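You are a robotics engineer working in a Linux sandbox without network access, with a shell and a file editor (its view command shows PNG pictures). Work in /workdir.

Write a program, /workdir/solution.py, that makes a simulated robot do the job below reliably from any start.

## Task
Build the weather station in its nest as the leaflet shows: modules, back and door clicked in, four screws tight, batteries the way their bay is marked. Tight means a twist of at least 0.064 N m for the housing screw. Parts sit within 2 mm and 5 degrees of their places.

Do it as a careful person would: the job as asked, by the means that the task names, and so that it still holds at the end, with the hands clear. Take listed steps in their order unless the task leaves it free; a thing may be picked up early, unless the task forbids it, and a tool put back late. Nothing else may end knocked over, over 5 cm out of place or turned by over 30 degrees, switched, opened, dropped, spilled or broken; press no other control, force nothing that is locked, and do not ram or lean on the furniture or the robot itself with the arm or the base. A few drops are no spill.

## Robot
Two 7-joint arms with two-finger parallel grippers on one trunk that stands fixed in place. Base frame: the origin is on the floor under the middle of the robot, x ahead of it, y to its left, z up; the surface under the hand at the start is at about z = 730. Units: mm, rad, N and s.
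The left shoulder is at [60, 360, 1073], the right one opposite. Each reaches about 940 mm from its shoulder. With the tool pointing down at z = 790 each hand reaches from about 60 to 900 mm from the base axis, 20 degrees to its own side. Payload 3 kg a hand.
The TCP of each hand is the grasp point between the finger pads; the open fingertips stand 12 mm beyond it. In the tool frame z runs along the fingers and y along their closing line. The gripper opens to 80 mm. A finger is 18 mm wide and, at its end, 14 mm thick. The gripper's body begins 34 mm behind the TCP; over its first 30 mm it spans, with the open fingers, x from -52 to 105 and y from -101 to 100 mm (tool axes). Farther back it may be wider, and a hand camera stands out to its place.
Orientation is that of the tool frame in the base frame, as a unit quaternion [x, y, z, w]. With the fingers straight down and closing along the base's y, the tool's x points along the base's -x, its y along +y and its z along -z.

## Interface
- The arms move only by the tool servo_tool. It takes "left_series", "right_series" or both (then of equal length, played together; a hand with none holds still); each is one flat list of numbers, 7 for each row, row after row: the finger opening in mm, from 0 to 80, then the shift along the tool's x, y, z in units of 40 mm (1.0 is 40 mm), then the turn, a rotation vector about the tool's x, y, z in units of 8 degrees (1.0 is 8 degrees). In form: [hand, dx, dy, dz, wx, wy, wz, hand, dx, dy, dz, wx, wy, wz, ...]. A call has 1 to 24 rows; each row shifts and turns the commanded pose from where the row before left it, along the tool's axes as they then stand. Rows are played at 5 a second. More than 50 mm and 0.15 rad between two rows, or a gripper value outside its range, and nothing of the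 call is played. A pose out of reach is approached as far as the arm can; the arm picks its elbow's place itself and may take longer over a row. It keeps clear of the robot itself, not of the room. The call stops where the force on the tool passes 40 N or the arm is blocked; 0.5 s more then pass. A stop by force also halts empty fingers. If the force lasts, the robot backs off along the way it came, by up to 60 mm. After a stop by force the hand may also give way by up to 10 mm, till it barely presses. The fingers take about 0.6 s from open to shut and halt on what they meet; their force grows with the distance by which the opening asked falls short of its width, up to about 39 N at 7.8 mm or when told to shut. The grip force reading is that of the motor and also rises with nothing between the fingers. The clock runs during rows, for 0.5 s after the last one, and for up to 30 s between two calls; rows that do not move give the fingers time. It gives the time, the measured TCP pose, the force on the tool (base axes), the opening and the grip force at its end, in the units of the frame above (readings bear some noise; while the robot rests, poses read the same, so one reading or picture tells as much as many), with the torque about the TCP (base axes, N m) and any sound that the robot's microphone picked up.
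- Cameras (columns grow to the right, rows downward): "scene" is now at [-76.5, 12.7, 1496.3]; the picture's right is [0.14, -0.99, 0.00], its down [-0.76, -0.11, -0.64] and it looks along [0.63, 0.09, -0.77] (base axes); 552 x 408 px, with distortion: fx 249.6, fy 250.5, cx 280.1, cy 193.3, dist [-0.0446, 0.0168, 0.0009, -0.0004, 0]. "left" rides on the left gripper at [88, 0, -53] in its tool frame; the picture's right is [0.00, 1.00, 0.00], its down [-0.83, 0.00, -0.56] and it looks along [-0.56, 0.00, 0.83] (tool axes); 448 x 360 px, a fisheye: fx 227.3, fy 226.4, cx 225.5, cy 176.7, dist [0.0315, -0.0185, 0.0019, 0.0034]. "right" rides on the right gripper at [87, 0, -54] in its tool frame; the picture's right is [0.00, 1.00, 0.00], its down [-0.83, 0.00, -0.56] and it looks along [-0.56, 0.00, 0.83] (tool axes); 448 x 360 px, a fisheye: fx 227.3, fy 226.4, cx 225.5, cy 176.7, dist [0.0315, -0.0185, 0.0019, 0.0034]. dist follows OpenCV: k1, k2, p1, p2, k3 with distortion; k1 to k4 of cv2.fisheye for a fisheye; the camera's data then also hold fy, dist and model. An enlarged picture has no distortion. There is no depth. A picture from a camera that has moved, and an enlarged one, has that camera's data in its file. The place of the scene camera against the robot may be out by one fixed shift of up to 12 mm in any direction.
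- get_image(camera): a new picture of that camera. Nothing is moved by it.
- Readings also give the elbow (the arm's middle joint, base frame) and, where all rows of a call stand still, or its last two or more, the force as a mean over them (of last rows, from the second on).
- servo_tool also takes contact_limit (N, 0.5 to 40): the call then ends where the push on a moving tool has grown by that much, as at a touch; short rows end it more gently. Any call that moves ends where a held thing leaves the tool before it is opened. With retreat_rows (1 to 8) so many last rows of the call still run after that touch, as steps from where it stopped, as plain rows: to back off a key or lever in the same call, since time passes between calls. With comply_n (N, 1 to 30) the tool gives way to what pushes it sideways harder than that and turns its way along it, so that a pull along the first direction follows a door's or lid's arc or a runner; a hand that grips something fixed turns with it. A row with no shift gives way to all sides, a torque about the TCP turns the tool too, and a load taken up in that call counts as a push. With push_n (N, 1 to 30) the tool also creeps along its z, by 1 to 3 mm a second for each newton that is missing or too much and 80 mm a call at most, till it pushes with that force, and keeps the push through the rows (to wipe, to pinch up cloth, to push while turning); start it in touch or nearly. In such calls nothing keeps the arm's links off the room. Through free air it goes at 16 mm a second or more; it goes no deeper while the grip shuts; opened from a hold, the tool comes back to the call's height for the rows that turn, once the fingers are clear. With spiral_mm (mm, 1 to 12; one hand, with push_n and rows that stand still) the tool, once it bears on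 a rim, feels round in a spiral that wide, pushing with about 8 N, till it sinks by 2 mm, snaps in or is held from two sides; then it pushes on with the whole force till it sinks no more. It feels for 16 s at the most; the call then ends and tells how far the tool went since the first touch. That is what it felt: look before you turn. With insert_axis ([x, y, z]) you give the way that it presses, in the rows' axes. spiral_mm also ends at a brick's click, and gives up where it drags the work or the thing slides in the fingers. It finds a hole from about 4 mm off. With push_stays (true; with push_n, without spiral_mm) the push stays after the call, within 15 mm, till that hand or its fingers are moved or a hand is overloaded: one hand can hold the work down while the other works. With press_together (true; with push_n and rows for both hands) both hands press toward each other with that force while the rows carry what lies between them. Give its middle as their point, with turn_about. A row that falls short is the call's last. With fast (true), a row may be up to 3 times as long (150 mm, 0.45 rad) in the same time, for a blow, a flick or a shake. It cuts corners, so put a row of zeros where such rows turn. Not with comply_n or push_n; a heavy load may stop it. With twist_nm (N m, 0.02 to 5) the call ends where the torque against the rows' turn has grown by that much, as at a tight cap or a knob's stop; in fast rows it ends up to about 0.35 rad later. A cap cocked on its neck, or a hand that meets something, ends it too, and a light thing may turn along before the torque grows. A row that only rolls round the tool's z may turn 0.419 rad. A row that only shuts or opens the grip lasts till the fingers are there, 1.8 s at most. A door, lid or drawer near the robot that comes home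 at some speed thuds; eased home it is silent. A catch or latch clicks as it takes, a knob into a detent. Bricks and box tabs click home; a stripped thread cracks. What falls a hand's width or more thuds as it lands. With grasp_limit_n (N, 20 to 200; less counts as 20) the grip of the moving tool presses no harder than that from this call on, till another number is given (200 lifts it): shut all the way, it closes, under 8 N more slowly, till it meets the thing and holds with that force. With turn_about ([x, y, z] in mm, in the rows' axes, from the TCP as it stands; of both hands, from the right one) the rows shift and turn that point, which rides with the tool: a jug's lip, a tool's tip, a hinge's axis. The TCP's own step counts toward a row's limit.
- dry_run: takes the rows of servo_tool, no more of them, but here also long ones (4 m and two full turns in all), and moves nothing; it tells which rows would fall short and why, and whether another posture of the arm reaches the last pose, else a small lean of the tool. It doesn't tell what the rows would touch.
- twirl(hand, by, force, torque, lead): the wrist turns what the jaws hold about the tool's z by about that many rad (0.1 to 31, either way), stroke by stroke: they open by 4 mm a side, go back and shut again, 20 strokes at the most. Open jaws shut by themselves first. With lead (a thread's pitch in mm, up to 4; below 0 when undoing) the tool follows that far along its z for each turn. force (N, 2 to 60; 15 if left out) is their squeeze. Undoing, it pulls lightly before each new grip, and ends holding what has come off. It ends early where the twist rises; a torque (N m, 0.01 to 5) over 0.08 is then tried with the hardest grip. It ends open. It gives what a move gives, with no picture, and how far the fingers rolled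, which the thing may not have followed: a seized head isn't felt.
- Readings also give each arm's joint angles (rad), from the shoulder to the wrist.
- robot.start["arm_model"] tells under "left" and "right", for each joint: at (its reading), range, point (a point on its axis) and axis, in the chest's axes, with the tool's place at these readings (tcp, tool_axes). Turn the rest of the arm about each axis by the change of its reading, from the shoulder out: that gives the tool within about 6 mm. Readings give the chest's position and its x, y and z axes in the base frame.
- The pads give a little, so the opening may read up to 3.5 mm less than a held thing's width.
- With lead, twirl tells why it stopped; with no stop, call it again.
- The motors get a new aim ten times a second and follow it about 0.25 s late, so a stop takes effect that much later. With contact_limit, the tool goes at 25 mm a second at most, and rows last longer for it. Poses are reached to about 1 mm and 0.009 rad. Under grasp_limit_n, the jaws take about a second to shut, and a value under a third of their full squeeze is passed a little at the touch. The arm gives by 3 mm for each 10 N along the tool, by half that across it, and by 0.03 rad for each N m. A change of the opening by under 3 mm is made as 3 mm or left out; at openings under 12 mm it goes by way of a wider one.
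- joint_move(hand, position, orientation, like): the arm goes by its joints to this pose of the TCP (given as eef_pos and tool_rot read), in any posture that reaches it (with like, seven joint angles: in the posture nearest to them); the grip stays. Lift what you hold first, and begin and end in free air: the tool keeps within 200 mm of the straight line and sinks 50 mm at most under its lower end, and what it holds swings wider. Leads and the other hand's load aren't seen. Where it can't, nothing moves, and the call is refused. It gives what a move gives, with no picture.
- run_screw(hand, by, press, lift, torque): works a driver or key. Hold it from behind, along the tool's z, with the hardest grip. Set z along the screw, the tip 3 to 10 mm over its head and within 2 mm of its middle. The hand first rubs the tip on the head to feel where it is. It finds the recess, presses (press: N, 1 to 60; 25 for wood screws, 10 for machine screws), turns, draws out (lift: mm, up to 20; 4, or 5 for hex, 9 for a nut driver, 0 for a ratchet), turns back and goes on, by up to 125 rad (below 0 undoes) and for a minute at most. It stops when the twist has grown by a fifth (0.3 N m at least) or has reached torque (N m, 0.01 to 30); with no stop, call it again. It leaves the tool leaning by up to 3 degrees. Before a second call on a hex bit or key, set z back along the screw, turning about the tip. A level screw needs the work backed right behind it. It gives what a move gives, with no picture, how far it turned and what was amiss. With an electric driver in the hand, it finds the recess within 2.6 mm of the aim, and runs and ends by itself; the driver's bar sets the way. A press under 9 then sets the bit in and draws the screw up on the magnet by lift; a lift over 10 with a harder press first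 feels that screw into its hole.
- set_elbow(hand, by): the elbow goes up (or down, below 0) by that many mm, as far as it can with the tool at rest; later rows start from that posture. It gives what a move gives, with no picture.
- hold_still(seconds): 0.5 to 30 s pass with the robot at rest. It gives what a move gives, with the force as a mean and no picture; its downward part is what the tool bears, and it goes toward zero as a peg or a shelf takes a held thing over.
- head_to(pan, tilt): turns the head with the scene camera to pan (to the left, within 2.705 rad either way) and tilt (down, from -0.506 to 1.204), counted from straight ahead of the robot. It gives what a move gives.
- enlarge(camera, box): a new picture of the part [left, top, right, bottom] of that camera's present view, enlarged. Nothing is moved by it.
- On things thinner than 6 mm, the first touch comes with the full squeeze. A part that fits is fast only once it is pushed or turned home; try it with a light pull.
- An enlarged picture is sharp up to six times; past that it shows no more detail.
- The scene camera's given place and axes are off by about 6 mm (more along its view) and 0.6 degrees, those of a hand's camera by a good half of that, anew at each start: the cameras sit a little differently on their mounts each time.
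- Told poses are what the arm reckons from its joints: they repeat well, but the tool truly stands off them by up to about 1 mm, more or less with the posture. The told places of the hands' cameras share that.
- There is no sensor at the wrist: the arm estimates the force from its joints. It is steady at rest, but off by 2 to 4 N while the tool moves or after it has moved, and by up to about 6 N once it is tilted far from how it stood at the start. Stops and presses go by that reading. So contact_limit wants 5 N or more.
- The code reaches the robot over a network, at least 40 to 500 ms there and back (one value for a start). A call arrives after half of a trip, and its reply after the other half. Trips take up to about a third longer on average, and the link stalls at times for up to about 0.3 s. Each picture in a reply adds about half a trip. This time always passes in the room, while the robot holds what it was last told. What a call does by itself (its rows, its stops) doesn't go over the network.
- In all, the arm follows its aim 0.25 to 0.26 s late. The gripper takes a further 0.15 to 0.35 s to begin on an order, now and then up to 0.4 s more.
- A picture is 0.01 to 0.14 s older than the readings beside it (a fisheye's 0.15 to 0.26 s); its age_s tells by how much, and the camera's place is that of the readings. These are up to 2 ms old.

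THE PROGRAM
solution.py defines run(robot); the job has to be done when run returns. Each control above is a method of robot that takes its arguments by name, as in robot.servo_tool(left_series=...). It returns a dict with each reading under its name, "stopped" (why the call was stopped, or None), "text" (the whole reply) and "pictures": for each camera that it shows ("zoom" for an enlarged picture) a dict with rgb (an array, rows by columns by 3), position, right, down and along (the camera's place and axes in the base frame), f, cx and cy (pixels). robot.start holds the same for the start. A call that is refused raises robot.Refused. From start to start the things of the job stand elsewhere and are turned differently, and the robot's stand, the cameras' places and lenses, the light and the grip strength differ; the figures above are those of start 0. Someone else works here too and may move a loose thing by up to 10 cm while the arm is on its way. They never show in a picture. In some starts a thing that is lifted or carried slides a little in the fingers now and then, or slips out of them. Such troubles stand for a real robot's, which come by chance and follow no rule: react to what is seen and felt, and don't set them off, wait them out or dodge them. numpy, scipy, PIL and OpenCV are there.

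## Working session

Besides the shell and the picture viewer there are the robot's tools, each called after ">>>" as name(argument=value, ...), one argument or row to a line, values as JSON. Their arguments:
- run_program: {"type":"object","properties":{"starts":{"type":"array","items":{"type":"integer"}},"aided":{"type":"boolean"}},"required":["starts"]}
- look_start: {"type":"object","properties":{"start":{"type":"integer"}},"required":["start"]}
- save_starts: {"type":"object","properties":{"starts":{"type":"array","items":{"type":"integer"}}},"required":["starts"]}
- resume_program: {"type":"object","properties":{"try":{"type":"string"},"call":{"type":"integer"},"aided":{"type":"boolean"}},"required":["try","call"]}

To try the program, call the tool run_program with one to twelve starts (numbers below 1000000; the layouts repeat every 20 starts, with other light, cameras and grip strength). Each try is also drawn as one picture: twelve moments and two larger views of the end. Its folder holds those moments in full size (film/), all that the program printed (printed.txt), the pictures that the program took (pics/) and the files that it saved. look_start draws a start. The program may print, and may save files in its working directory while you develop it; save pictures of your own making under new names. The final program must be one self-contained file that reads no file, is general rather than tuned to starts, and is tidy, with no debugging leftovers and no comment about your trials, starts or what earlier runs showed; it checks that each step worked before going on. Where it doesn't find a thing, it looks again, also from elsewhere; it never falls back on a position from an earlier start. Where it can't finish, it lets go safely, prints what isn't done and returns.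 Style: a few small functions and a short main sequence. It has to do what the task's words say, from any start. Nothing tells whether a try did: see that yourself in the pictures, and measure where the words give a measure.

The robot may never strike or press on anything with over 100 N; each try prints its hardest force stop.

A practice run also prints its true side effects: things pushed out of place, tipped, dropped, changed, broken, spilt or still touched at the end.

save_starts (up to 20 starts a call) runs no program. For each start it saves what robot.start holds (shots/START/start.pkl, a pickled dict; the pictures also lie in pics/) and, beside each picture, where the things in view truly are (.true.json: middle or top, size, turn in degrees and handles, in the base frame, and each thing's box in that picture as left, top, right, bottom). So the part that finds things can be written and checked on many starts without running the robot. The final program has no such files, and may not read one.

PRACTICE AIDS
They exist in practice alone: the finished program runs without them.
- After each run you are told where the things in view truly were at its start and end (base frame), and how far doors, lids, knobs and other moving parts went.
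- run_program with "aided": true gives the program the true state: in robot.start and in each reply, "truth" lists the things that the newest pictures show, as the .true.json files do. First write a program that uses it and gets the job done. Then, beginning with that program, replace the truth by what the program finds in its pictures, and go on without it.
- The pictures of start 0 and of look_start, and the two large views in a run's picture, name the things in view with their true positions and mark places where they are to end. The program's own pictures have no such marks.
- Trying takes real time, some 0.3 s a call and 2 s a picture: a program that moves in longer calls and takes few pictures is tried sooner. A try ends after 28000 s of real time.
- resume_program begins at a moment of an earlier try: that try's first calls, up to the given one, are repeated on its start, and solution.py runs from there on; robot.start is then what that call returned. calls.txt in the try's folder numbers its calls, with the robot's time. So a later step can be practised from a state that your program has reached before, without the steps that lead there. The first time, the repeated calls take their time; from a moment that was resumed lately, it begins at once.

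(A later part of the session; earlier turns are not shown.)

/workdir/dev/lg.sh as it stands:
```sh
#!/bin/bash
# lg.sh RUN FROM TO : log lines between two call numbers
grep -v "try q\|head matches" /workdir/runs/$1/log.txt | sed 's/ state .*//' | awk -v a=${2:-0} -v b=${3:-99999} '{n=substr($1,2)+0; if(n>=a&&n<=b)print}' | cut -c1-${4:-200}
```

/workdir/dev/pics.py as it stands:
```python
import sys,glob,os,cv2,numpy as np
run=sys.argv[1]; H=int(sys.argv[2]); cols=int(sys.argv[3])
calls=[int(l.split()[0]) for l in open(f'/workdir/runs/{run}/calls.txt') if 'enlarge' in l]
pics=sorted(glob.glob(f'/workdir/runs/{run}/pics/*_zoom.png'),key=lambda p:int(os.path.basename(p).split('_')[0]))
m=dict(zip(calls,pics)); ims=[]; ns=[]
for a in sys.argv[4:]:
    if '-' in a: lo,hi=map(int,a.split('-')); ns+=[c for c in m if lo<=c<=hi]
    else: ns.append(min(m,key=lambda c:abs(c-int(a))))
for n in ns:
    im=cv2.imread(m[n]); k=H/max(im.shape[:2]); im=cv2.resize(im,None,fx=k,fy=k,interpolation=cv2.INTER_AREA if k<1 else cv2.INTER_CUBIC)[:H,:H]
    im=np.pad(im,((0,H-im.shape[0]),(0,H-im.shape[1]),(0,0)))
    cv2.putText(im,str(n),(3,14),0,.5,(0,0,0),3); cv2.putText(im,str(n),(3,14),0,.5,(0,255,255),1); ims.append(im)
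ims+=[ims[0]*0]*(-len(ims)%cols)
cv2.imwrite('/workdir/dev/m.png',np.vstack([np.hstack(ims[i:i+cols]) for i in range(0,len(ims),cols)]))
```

```bash
cd /workdir && python3 dev/pics.py 070_start600 400 4 827-831 1185-1187 1644-1648; grep "locate BACK" runs/070_start600/log.txt | cut -c1-150 | head -30
```

```text
#700 856s   fit locate BACK q0.61 moved [-0.3 -0.4  0.5] [ 0.  -0.   0.1] [568.5  75.5 756.4] lean[ 0. -0.] yaw0.2 TRUE d=[ 0.5 -0.4  0.4] yaw-90.0 ti
#829 1069s   fit locate BACK q0.19 moved [ 4.6  3.4 -2.7] [ 0.2 -0.  -2.9] [573.1  78.9 753.7] lean[ 0.2 -0.1] yaw-2.8 TRUE d=[-1.  -1.1 -3.3] yaw-88.
#841 1092s   fit locate BACK q0.85 moved [-6.9 -1.9  0.8] [-0.2  0.   2. ] [574.5  80.  757.3] lean[-0.1 -0. ] yaw2.2 TRUE d=[0.5 0.1 0.3] yaw-88.0 ti
#930 1247s   fit locate BACK q0.85 moved [ 0.4 -0.3 -0.2] [ 0.1 -0.  -0.6] [574.9  79.8 757.1] lean[-0. -0.] yaw1.5 TRUE d=[-0.1 -0.2  0.1] yaw-88.0 t
#1018 1400s   fit locate BACK q0.74 moved [-0.2  0.3  0.2] [ 0.   0.  -0.3] [574.7  80.1 757.3] lean[ 0. -0.] yaw1.2 TRUE d=[-0.3  0.2  0.3] yaw-89.0 
#1162 1631s   fit locate BACK q0.83 moved [ 0.5 -0.7 -0.5] [ 0.1  0.1 -0.5] [575.2  79.5 756.8] lean[0.1 0.1] yaw0.7 TRUE d=[ 0.2  0.5 -0.2] yaw-89.0 
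#1173 1666s   fit locate BACK q0.88 moved [ 1.4 -0.3  0.3] [ 0.1 -0.  -0.7] [576.6  79.2 757.2] lean[0.2 0.1] yaw0.1 TRUE d=[0.6 0.2 0.2] yaw-90.0 til
#1184 1730s   fit locate BACK q0.18 moved [-0.2  1.6  2.9] [0.  0.  1.4] [576.4  80.8 760.1] lean[0.2 0.1] yaw1.5 TRUE d=[-12.6  -1.2   4.1] yaw-97.0 
#1276 1860s   fit locate BACK q0.48 moved [-0.3 -2.2 -1.7] [0.  0.  1.2] [589.2  83.4 755.5] lean[0.2 0.1] yaw-6.7 TRUE d=[ 0.3  1.4 -0.5] yaw-97.0 ti
#1287 1931s   fit locate BACK q0.69 moved [-0.7 -0.4 -0.1] [0.1 0.1 0.4] [588.5  83.  755.3] lean[0.3 0.2] yaw-6.4 TRUE d=[-0.5  1.  -0.7] yaw-96.0 ti
#1357 2079s   fit locate BACK q0.88 moved [ 0.4 -0.6  0.8] [-0.2  0.   0.1] [588.9  82.3 756.2] lean[0.1 0.2] yaw-6.3 TRUE d=[-0.1  0.3  0.2] yaw-96.0
#1420 2155s   fit locate BACK q0.89 moved [ 0.1 -0.2 -0.4] [ 0.2 -0.   0.1] [588.9  82.1 755.8] lean[0.3 0.1] yaw-6.2 TRUE d=[-0.   0.1 -0.2] yaw-96.0
#1499 2271s   fit locate BACK q0.92 moved [1.4 0.6 0.1] [-0.1  0.1 -0.3] [590.3  82.6 755.8] lean[0.2 0.2] yaw-6.6 TRUE d=[ 0.4 -0.3 -0.2] yaw-96.0 ti
#1568 2358s   fit locate BACK q0.90 moved [-1.2 -0.4  0.1] [-0.2 -0.   0.4] [589.1  82.2 755.9] lean[0.  0.2] yaw-6.2 TRUE d=[ 0.2  0.2 -0.1] yaw-96.0
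#1623 2427s   fit locate BACK q0.82 moved [ 0.3 -0.4 -0. ] [-0.1 -0.   0.1] [589.4  81.8 755.9] lean[-0.1  0.1] yaw-6.1 TRUE d=[ 0.5 -0.2 -0.1] yaw-96
#1646 2454s   fit locate BACK q0.09 moved [-2.  -2.7 -1.1] [-0.4 -0.1  0.2] [587.4  79.  754.8] lean[-0.6  0. ] yaw-5.9 TRUE d=[18.4  4.1 -1.2] yaw-91
#1657 2470s   fit locate BACK q0.12 moved [ 0.4 -2.3  1.9] [-0.6  0.2 -1.6] [576.8  79.3 757.8] lean[-0.7  0.4] yaw-3.8 TRUE d=[7.9 4.5 1.8] yaw-91.0 
#1668 2486s   fit locate BACK q0.21 moved [-0.6 -5.   1.1] [-0.2  0.3 -2.3] [575.9  76.7 757. ] lean[-0.3  0.4] yaw-4.4 TRUE d=[6.9 1.8 1. ] yaw-91.0 
#1679 2502s   fit locate BACK q0.18 moved [-0.4 -4.3  0.8] [-0.3  0.2 -2.3] [576.1  77.4 756.7] lean[-0.4  0.3] yaw-4.4 TRUE d=[7.1 2.5 0.7] yaw-91.0 
#1690 2518s   fit locate BACK q0.15 moved [ 0.3 -3.2  1.2] [-0.5  0.2 -2. ] [576.7  78.4 757.1] lean[-0.6  0.4] yaw-4.1 TRUE d=[7.8 3.6 1.1] yaw-91.0 
#1701 2534s   fit locate BACK q0.11 moved [ 0.3 -1.9  2.4] [-0.4  0.2 -1.4] [576.7  79.8 758.3] lean[-0.5  0.3] yaw-3.5 TRUE d=[7.8 4.9 2.3] yaw-91.0 
#1713 2551s   fit locate BACK q0.15 moved [ 0.2 -4.8  1.2] [-0.2  0.3 -1.7] [576.6  76.9 757.1] lean[-0.3  0.4] yaw-3.8 TRUE d=[7.7 2.1 1.1] yaw-91.0 
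#1724 2567s   fit locate BACK q0.22 moved [-0.5 -4.8  1.1] [-0.1  0.3 -2.3] [576.   76.9 757.1] lean[-0.2  0.4] yaw-4.4 TRUE d=[7.1 2.  1.1] yaw-91.0 
#1735 2583s   fit locate BACK q0.17 moved [ 0.4 -4.5  1.6] [-0.1  0.3 -1.5] [576.9  77.2 757.5] lean[-0.2  0.4] yaw-3.7 TRUE d=[8.  2.3 1.5] yaw-91.0 
#1746 2599s   fit locate BACK q0.11 moved [ 0.8 -2.9  1.9] [-0.4  0.3 -1.3] [577.3  78.8 757.8] lean[-0.5  0.4] yaw-3.4 TRUE d=[8.4 3.9 1.8] yaw-91.0 
#1758 2616s   fit locate BACK q0.16 moved [ 0.1 -4.3  1.5] [-0.2  0.3 -1.6] [576.6  77.4 757.4] lean[-0.3  0.4] yaw-3.7 TRUE d=[7.7 2.5 1.4] yaw-91.0 
#1769 2632s   fit locate BACK q0.15 moved [ 0.2 -2.8  1.1] [-0.6  0.2 -2. ] [576.6  78.8 757. ] lean[-0.7  0.3] yaw-4.1 TRUE d=[7.7 4.  1. ] yaw-91.0 
#1780 2648s   fit locate BACK q0.09 moved [2.  0.3 3.3] [-0.7  0.2 -0.9] [578.5  81.9 759.2] lean[-0.9  0.3] yaw-3.0 TRUE d=[9.6 7.1 3.2] yaw-91.0 til
#1791 2664s   fit locate BACK q0.20 moved [-0.5 -4.5  1.6] [-0.   0.3 -2. ] [576.   77.2 757.5] lean[-0.1  0.4] yaw-4.2 TRUE d=[7.1 2.3 1.5] yaw-91.0 
#1802 2680s   fit locate BACK q0.21 moved [-0.2 -5.   1.4] [-0.   0.3 -2. ] [576.2  76.8 757.3] lean[-0.1  0.4] yaw-4.1 TRUE d=[7.3 1.9 1.3] yaw-91.0 
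```

View /workdir/dev/m.png

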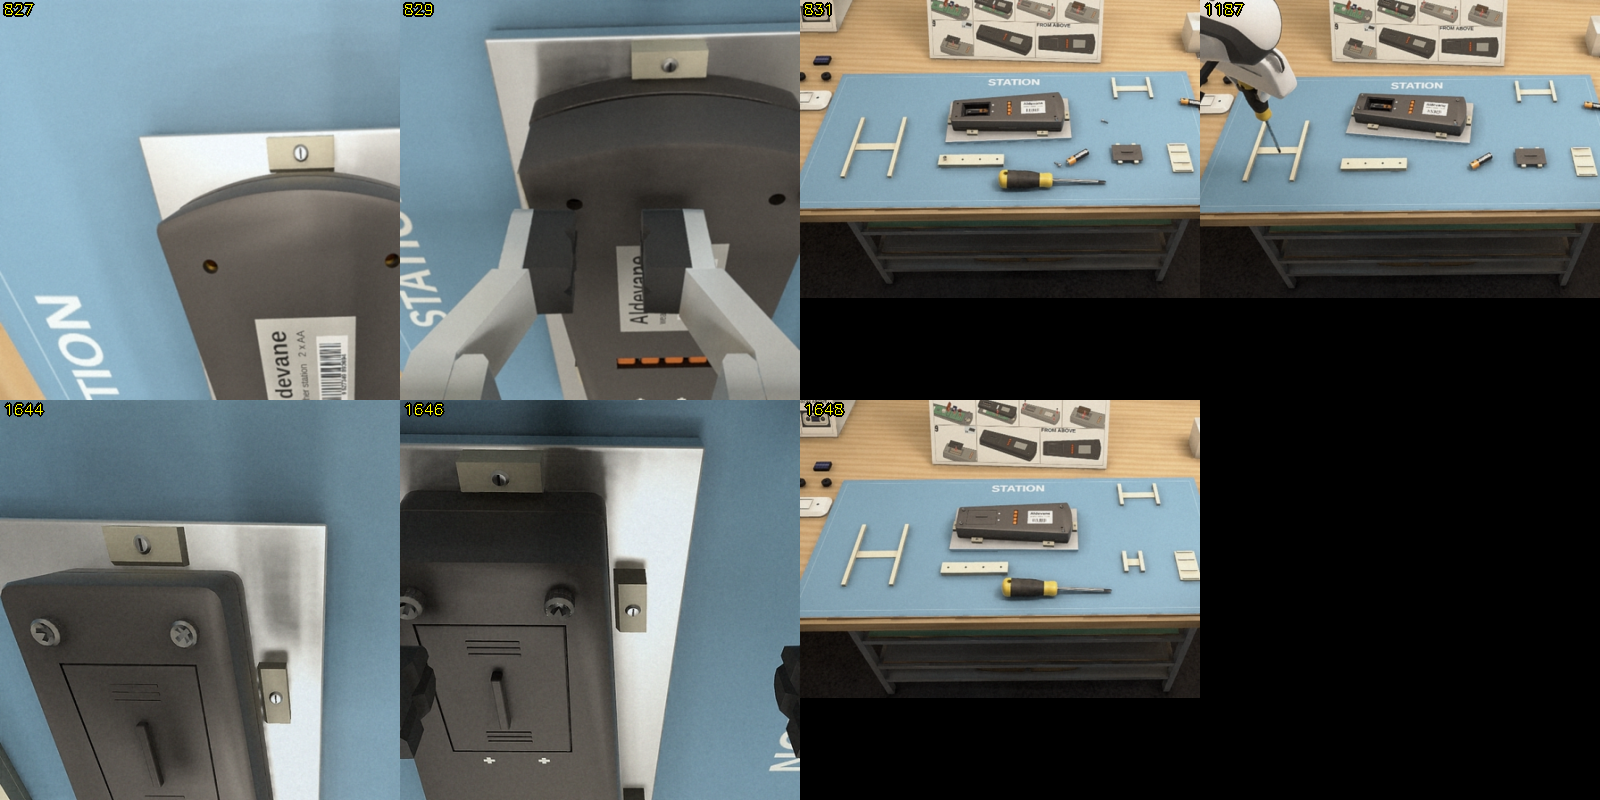

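```bash
cd /workdir && grep "^#7[4-8]" runs/070_start600/log.txt | grep -v "try q" | cut -c1-220; dev/lg.sh 070_start600 1150 1290 200 | grep -v "hand matches\|identify" | head -50; python3 dev/pics.py 070_start600 400 4 696-700 741 1158-1162 1171-1173 1182-1184; grep -h "heard: " runs/0[5-7]*/log.txt | sed 's/.*heard: //' | cut -c1-40 | sort | uniq -c
```

```text
#741 919s   fit check_load SCREW q0.52 moved [0.2 0.4 1.1] [-0.1  1.3  0. ]
#741 919s     slip [0.6 0.4 1. ] [-0.1  1.1  0. ] w 6.1 TRUE d=[-0.6  0.9 -1.1] yaw89.0 tilt0
#749 929s   lower right left 4.8 err [0.5 0.3 4.8] [ 0.2 -0.   0.2] [541.6 -19.9 800.5] lean[ 1.3 -0.2] yaw90 F [-0.6, -0.1, 5.2]
#754 939s     servo_tool right  [541.7, -21.0, 794.9] F [-0.5, 1.2, 0.6] T [0.09, 0.17, -0.02] heard: pop
#781 997s MOUNT 9 screw state [[[0.999996, -0.002843, -0.000622, 568.509272], [0.002842, 0.999996, -0.00048, 75.524064], [0.000623, 0.000479, 1.0, 745.443286], [0.0, 0.0, 0.0, 1.0]], [[1.0, 0.0, 0.0, -14.801861], [0.0, 1
#784 1004s   hand matches 0.16[485. -34.] 0.14[460. -21.] 0.11[541.  64.] 0.10[465. 197.]
#788 1010s   identify left SCREW s0.16 q0.89 [476.4 -33.2 739.7] lean[10.3 79.4] yaw82.6 TRUE d=[0.2 0.8 0.1] yaw-127.0 tilt80
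#1150 1612s   gripped left screwdriver fit w 31.5 slip [-0.7  0.  -0.3] [-0. -0.  0.]
#1155 1623s     joint_move right  [382.6, -520.9, 950.9] F [-0.7, -0.7, 0.2] T [0.29, 0.16, -0.1] 
#1158 1626s   fit check_load DRIVER q0.62 moved [-0.4  0.1 -0.4] [-0.2 -0.  -0.1]
#1158 1626s     slip [-1.  -0.1 -0.7] [-0.2 -0.  -0.1] w 31.5 TRUE d=[-1.4  4.   1.5] yaw-64.0 tilt86
#1162 1631s   fit locate BACK q0.83 moved [ 0.5 -0.7 -0.5] [ 0.1  0.1 -0.5] [575.2  79.5 756.8] lean[0.1 0.1] yaw0.7 TRUE d=[ 0.2  0.5 -0.2] yaw-89.0 tilt0
#1164 1633s   lower left left 0.1 err [-0.5 -0.1  0.1] [-0.1 -0.1 -0. ] [547.2 -16.4 965.6] lean[-0.1 -0.1] yaw-56 F [0.1, -0.2, -0.8]
#1165 1656s     run_screw left  [549.3, -17.6, 953.3] F [0.0, -0.3, 1.6] T [0.03, 0.07, 0.08] turned: 0.0 | stopped: the twist has grown
#1165 1656s   DROVE [-28. -96.] aside 0 0 tip in tool axes [-0.5 -0.4  5.1] the twist has grown true [543.0, -20.0, 778.0]
#1169 1661s   fit check_load DRIVER q0.63 moved [-0.1  0.3 -0.4] [-0.4  0.4 -0. ]
#1169 1661s     slip [-1.2 -0.1 -0.7] [-0.4  0.4 -0. ] w 31.5 TRUE d=[-1.7  3.7  0.9] yaw-60.0 tilt87
#1173 1666s   fit locate BACK q0.88 moved [ 1.4 -0.3  0.3] [ 0.1 -0.  -0.7] [576.6  79.2 757.2] lean[0.2 0.1] yaw0.1 TRUE d=[0.6 0.2 0.2] yaw-90.0 tilt0
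#1175 1668s   lower left left 0.3 err [-1.   0.7  0.3] [-0.3  0.   0.1] [602.8 -16.8 965.9] lean[-0.3  0. ] yaw-56 F [0.3, -1.0, -0.4]
#1176 1719s     run_screw left  [605.3, -15.8, 956.4] F [0.5, 0.0, 0.3] T [0.12, 0.29, 0.11] heard: snap | turned: 10.647 | stopped: the twist has grown
#1176 1719s   DROVE [ 28. -96.] aside 0 0 tip in tool axes [-0.8  0.6  2.1] the twist has grown true [605.0, -17.0, 777.0]
#1180 1725s   fit check_load DRIVER q0.65 moved [-0.   0.1 -0.5] [-0.2  0.5 -0. ]
#1180 1725s     slip [-1.2 -0.  -0.8] [-0.2  0.5 -0. ] w 31.5 TRUE d=[-2.9  3.   0.8] yaw-40.0 tilt87
#1184 1730s   fit locate BACK q0.18 moved [-0.2  1.6  2.9] [0.  0.  1.4] [576.4  80.8 760.1] lean[0.2 0.1] yaw1.5 TRUE d=[-12.6  -1.2   4.1] yaw-97.0 tilt0
#1186 1734s     joint_move left  [476.8, 329.3, 949.5] F [1.5, -0.5, -1.8] T [-0.02, 0.44, 0.04] 
#1187 1734s PRINT Trying again: the station is not where it was.
#1190 1736s   fit check_load DRIVER q0.73 moved [-0.2  0.1 -0.2] [-0.1  0.5 -0. ]
#1190 1736s     slip [-1.4 -0.  -0.5] [-0.1  0.5 -0. ] w 31.5 TRUE d=[-3.3  2.   0.3] yaw-36.0 tilt87
#1201 1754s   lower right left -0.0 err [0.4 0.  0. ] [ 0.1 -0.3  0.1] [489.4 -12.3 930.2] lean[90.3  0. ] yaw90 F [-0.1, -4.7, 1.3]
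#1202 1755s   gripped right screwdriver pass w 27.5 slip [ 0.1  0.  -0. ] [-0. -0.  0.]
#1214 1775s   lower right left 4.4 err [0.3 0.2 4.6] [-0.1 -0.  -0.3] [418.   15.7 754.4] lean[0.1 9. ] yaw90 F [-3.6, -1.1, 6.9]
#1226 1792s  TAKE screwdriver pass right pitch 0 placer left twist 2 stretch 444 open 39 cost 0.5 crowd 0.00
#1235 1803s   fit take DRIVER q0.74 moved [ 0.3  0.2 -0.6] [0.7 0.3 0.1] [ 416.8 -109.9  741.8] lean[-86.1   0.7] yaw-169.9 TRUE d=[-0.3  1.3 -4.2] yaw-90.0 tilt0
#1250 1820s   lower right left 0.1 err [ 0.  -0.6  0.1] [-0.1  0.2  0.1] [415.7  15.2 750.7] lean[-0.1  0.2] yaw90 F [-1.6, 0.0, 1.8]
#1251 1822s   gripped right screwdriver pass w 27.4 slip [-0.6  0.  -0.2] [-0.  -0.7  0. ]
#1253 1823s   fit check_load DRIVER q0.86 moved [-0.1  0.3  0.2] [ 0.   0.7 -0. ]
#1253 1823s     slip [-0.5  0.3  0.3] [-0.  0. -0.] w 27.4 TRUE d=[-0.1  1.4 -4.9] yaw-90.0 tilt10
#1264 1842s   lower left left 0.2 err [-0.1  0.3  0.2] [-0.2  0.2 -0.1] [489.  -14.7 979. ] lean[3.6 0. ] yaw-90 F [-1.0, -1.0, 0.1]
#1265 1844s   gripped left screwdriver fit w 31.5 slip [-0.2  0.  -0.3] [0.  0.2 0. ]
#1272 1856s   fit check_load DRIVER q0.66 moved [ 0.1  0.4 -0.1] [-0.5  0.5  0.1]
#1272 1856s     slip [-0.7 -0.1 -0.3] [-0.5  0.7  0.1] w 31.5 TRUE d=[-3.3  2.3  1.2] yaw-26.0 tilt87
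#1276 1860s   fit locate BACK q0.48 moved [-0.3 -2.2 -1.7] [0.  0.  1.2] [589.2  83.4 755.5] lean[0.2 0.1] yaw-6.7 TRUE d=[ 0.3  1.4 -0.5] yaw-97.0 tilt0
#1278 1862s   lower left left 0.1 err [-0.7 -0.1  0.1] [0.4 0.  0.3] [583.5 188.7 965. ] lean[0.4 0. ] yaw-34 F [-0.5, 0.0, 0.1]
#1279 1923s     run_screw left  [583.1, 187.5, 957.0] F [0.2, -0.2, 2.2] T [0.14, 0.12, 0.03] turned: 6.824 | stopped: the twist has grown
#1279 1923s   DROVE [-18. 106.] aside 0 0 tip in tool axes [-0.2 -0.9  0.8] the twist has grown true [584.0, 190.0, 777.0]
#1283 1926s   fit check_load DRIVER q0.57 moved [0.3 0.4 0. ] [-0.6  0.9  0.1]
#1283 1926s     slip [-0.8 -0.2 -0.2] [-0.6  1.1  0.1] w 31.5 TRUE d=[-2.7  2.6  0.6] yaw-35.0 tilt88
#1287 1931s   fit locate BACK q0.69 moved [-0.7 -0.4 -0.1] [0.1 0.1 0.4] [588.5  83.  755.3] lean[0.3 0.2] yaw-6.4 TRUE d=[-0.5  1.  -0.7] yaw-96.0 tilt0
#1289 1933s   lower left left -0.1 err [-1.4 -1.  -0.1] [ 0.2 -0.3 -0.1] [617.9 182.7 964.9] lean[ 0.2 -0.3] yaw-35 F [0.3, 0.6, -0.3]
#1290 1980s     run_screw left  [617.8, 185.5, 956.9] F [0.9, -0.6, 1.0] T [0.16, 0.11, 0.03] turned: 9.617 | stopped: the twist has grown
#1290 1980s   DROVE [ 18. 106.] aside 0 0 tip in tool axes [-1.1  0.4  1. ] the twist has grown true [618.0, 186.0, 777.0]
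      1 pop
    384 snap
     46 snap | stops so far: 1, the hardest at 4
      2 snap | stops so far: 2, the hardest at 4
      3 snap | stops so far: 2, the hardest at 5
      6 snap | stops so far: 2, the hardest at 6
      1 snap | turned: 10.647 | stopped: the twi
      3 thud
      1 thud | stopped in row 13 (left hand): th
      1 thud | stopped in row 14 (left hand): th
      1 thud | stopped in row 5 (left hand): the
      1 thud | stops so far: 1, the hardest at 4
      1 thud, thud
```

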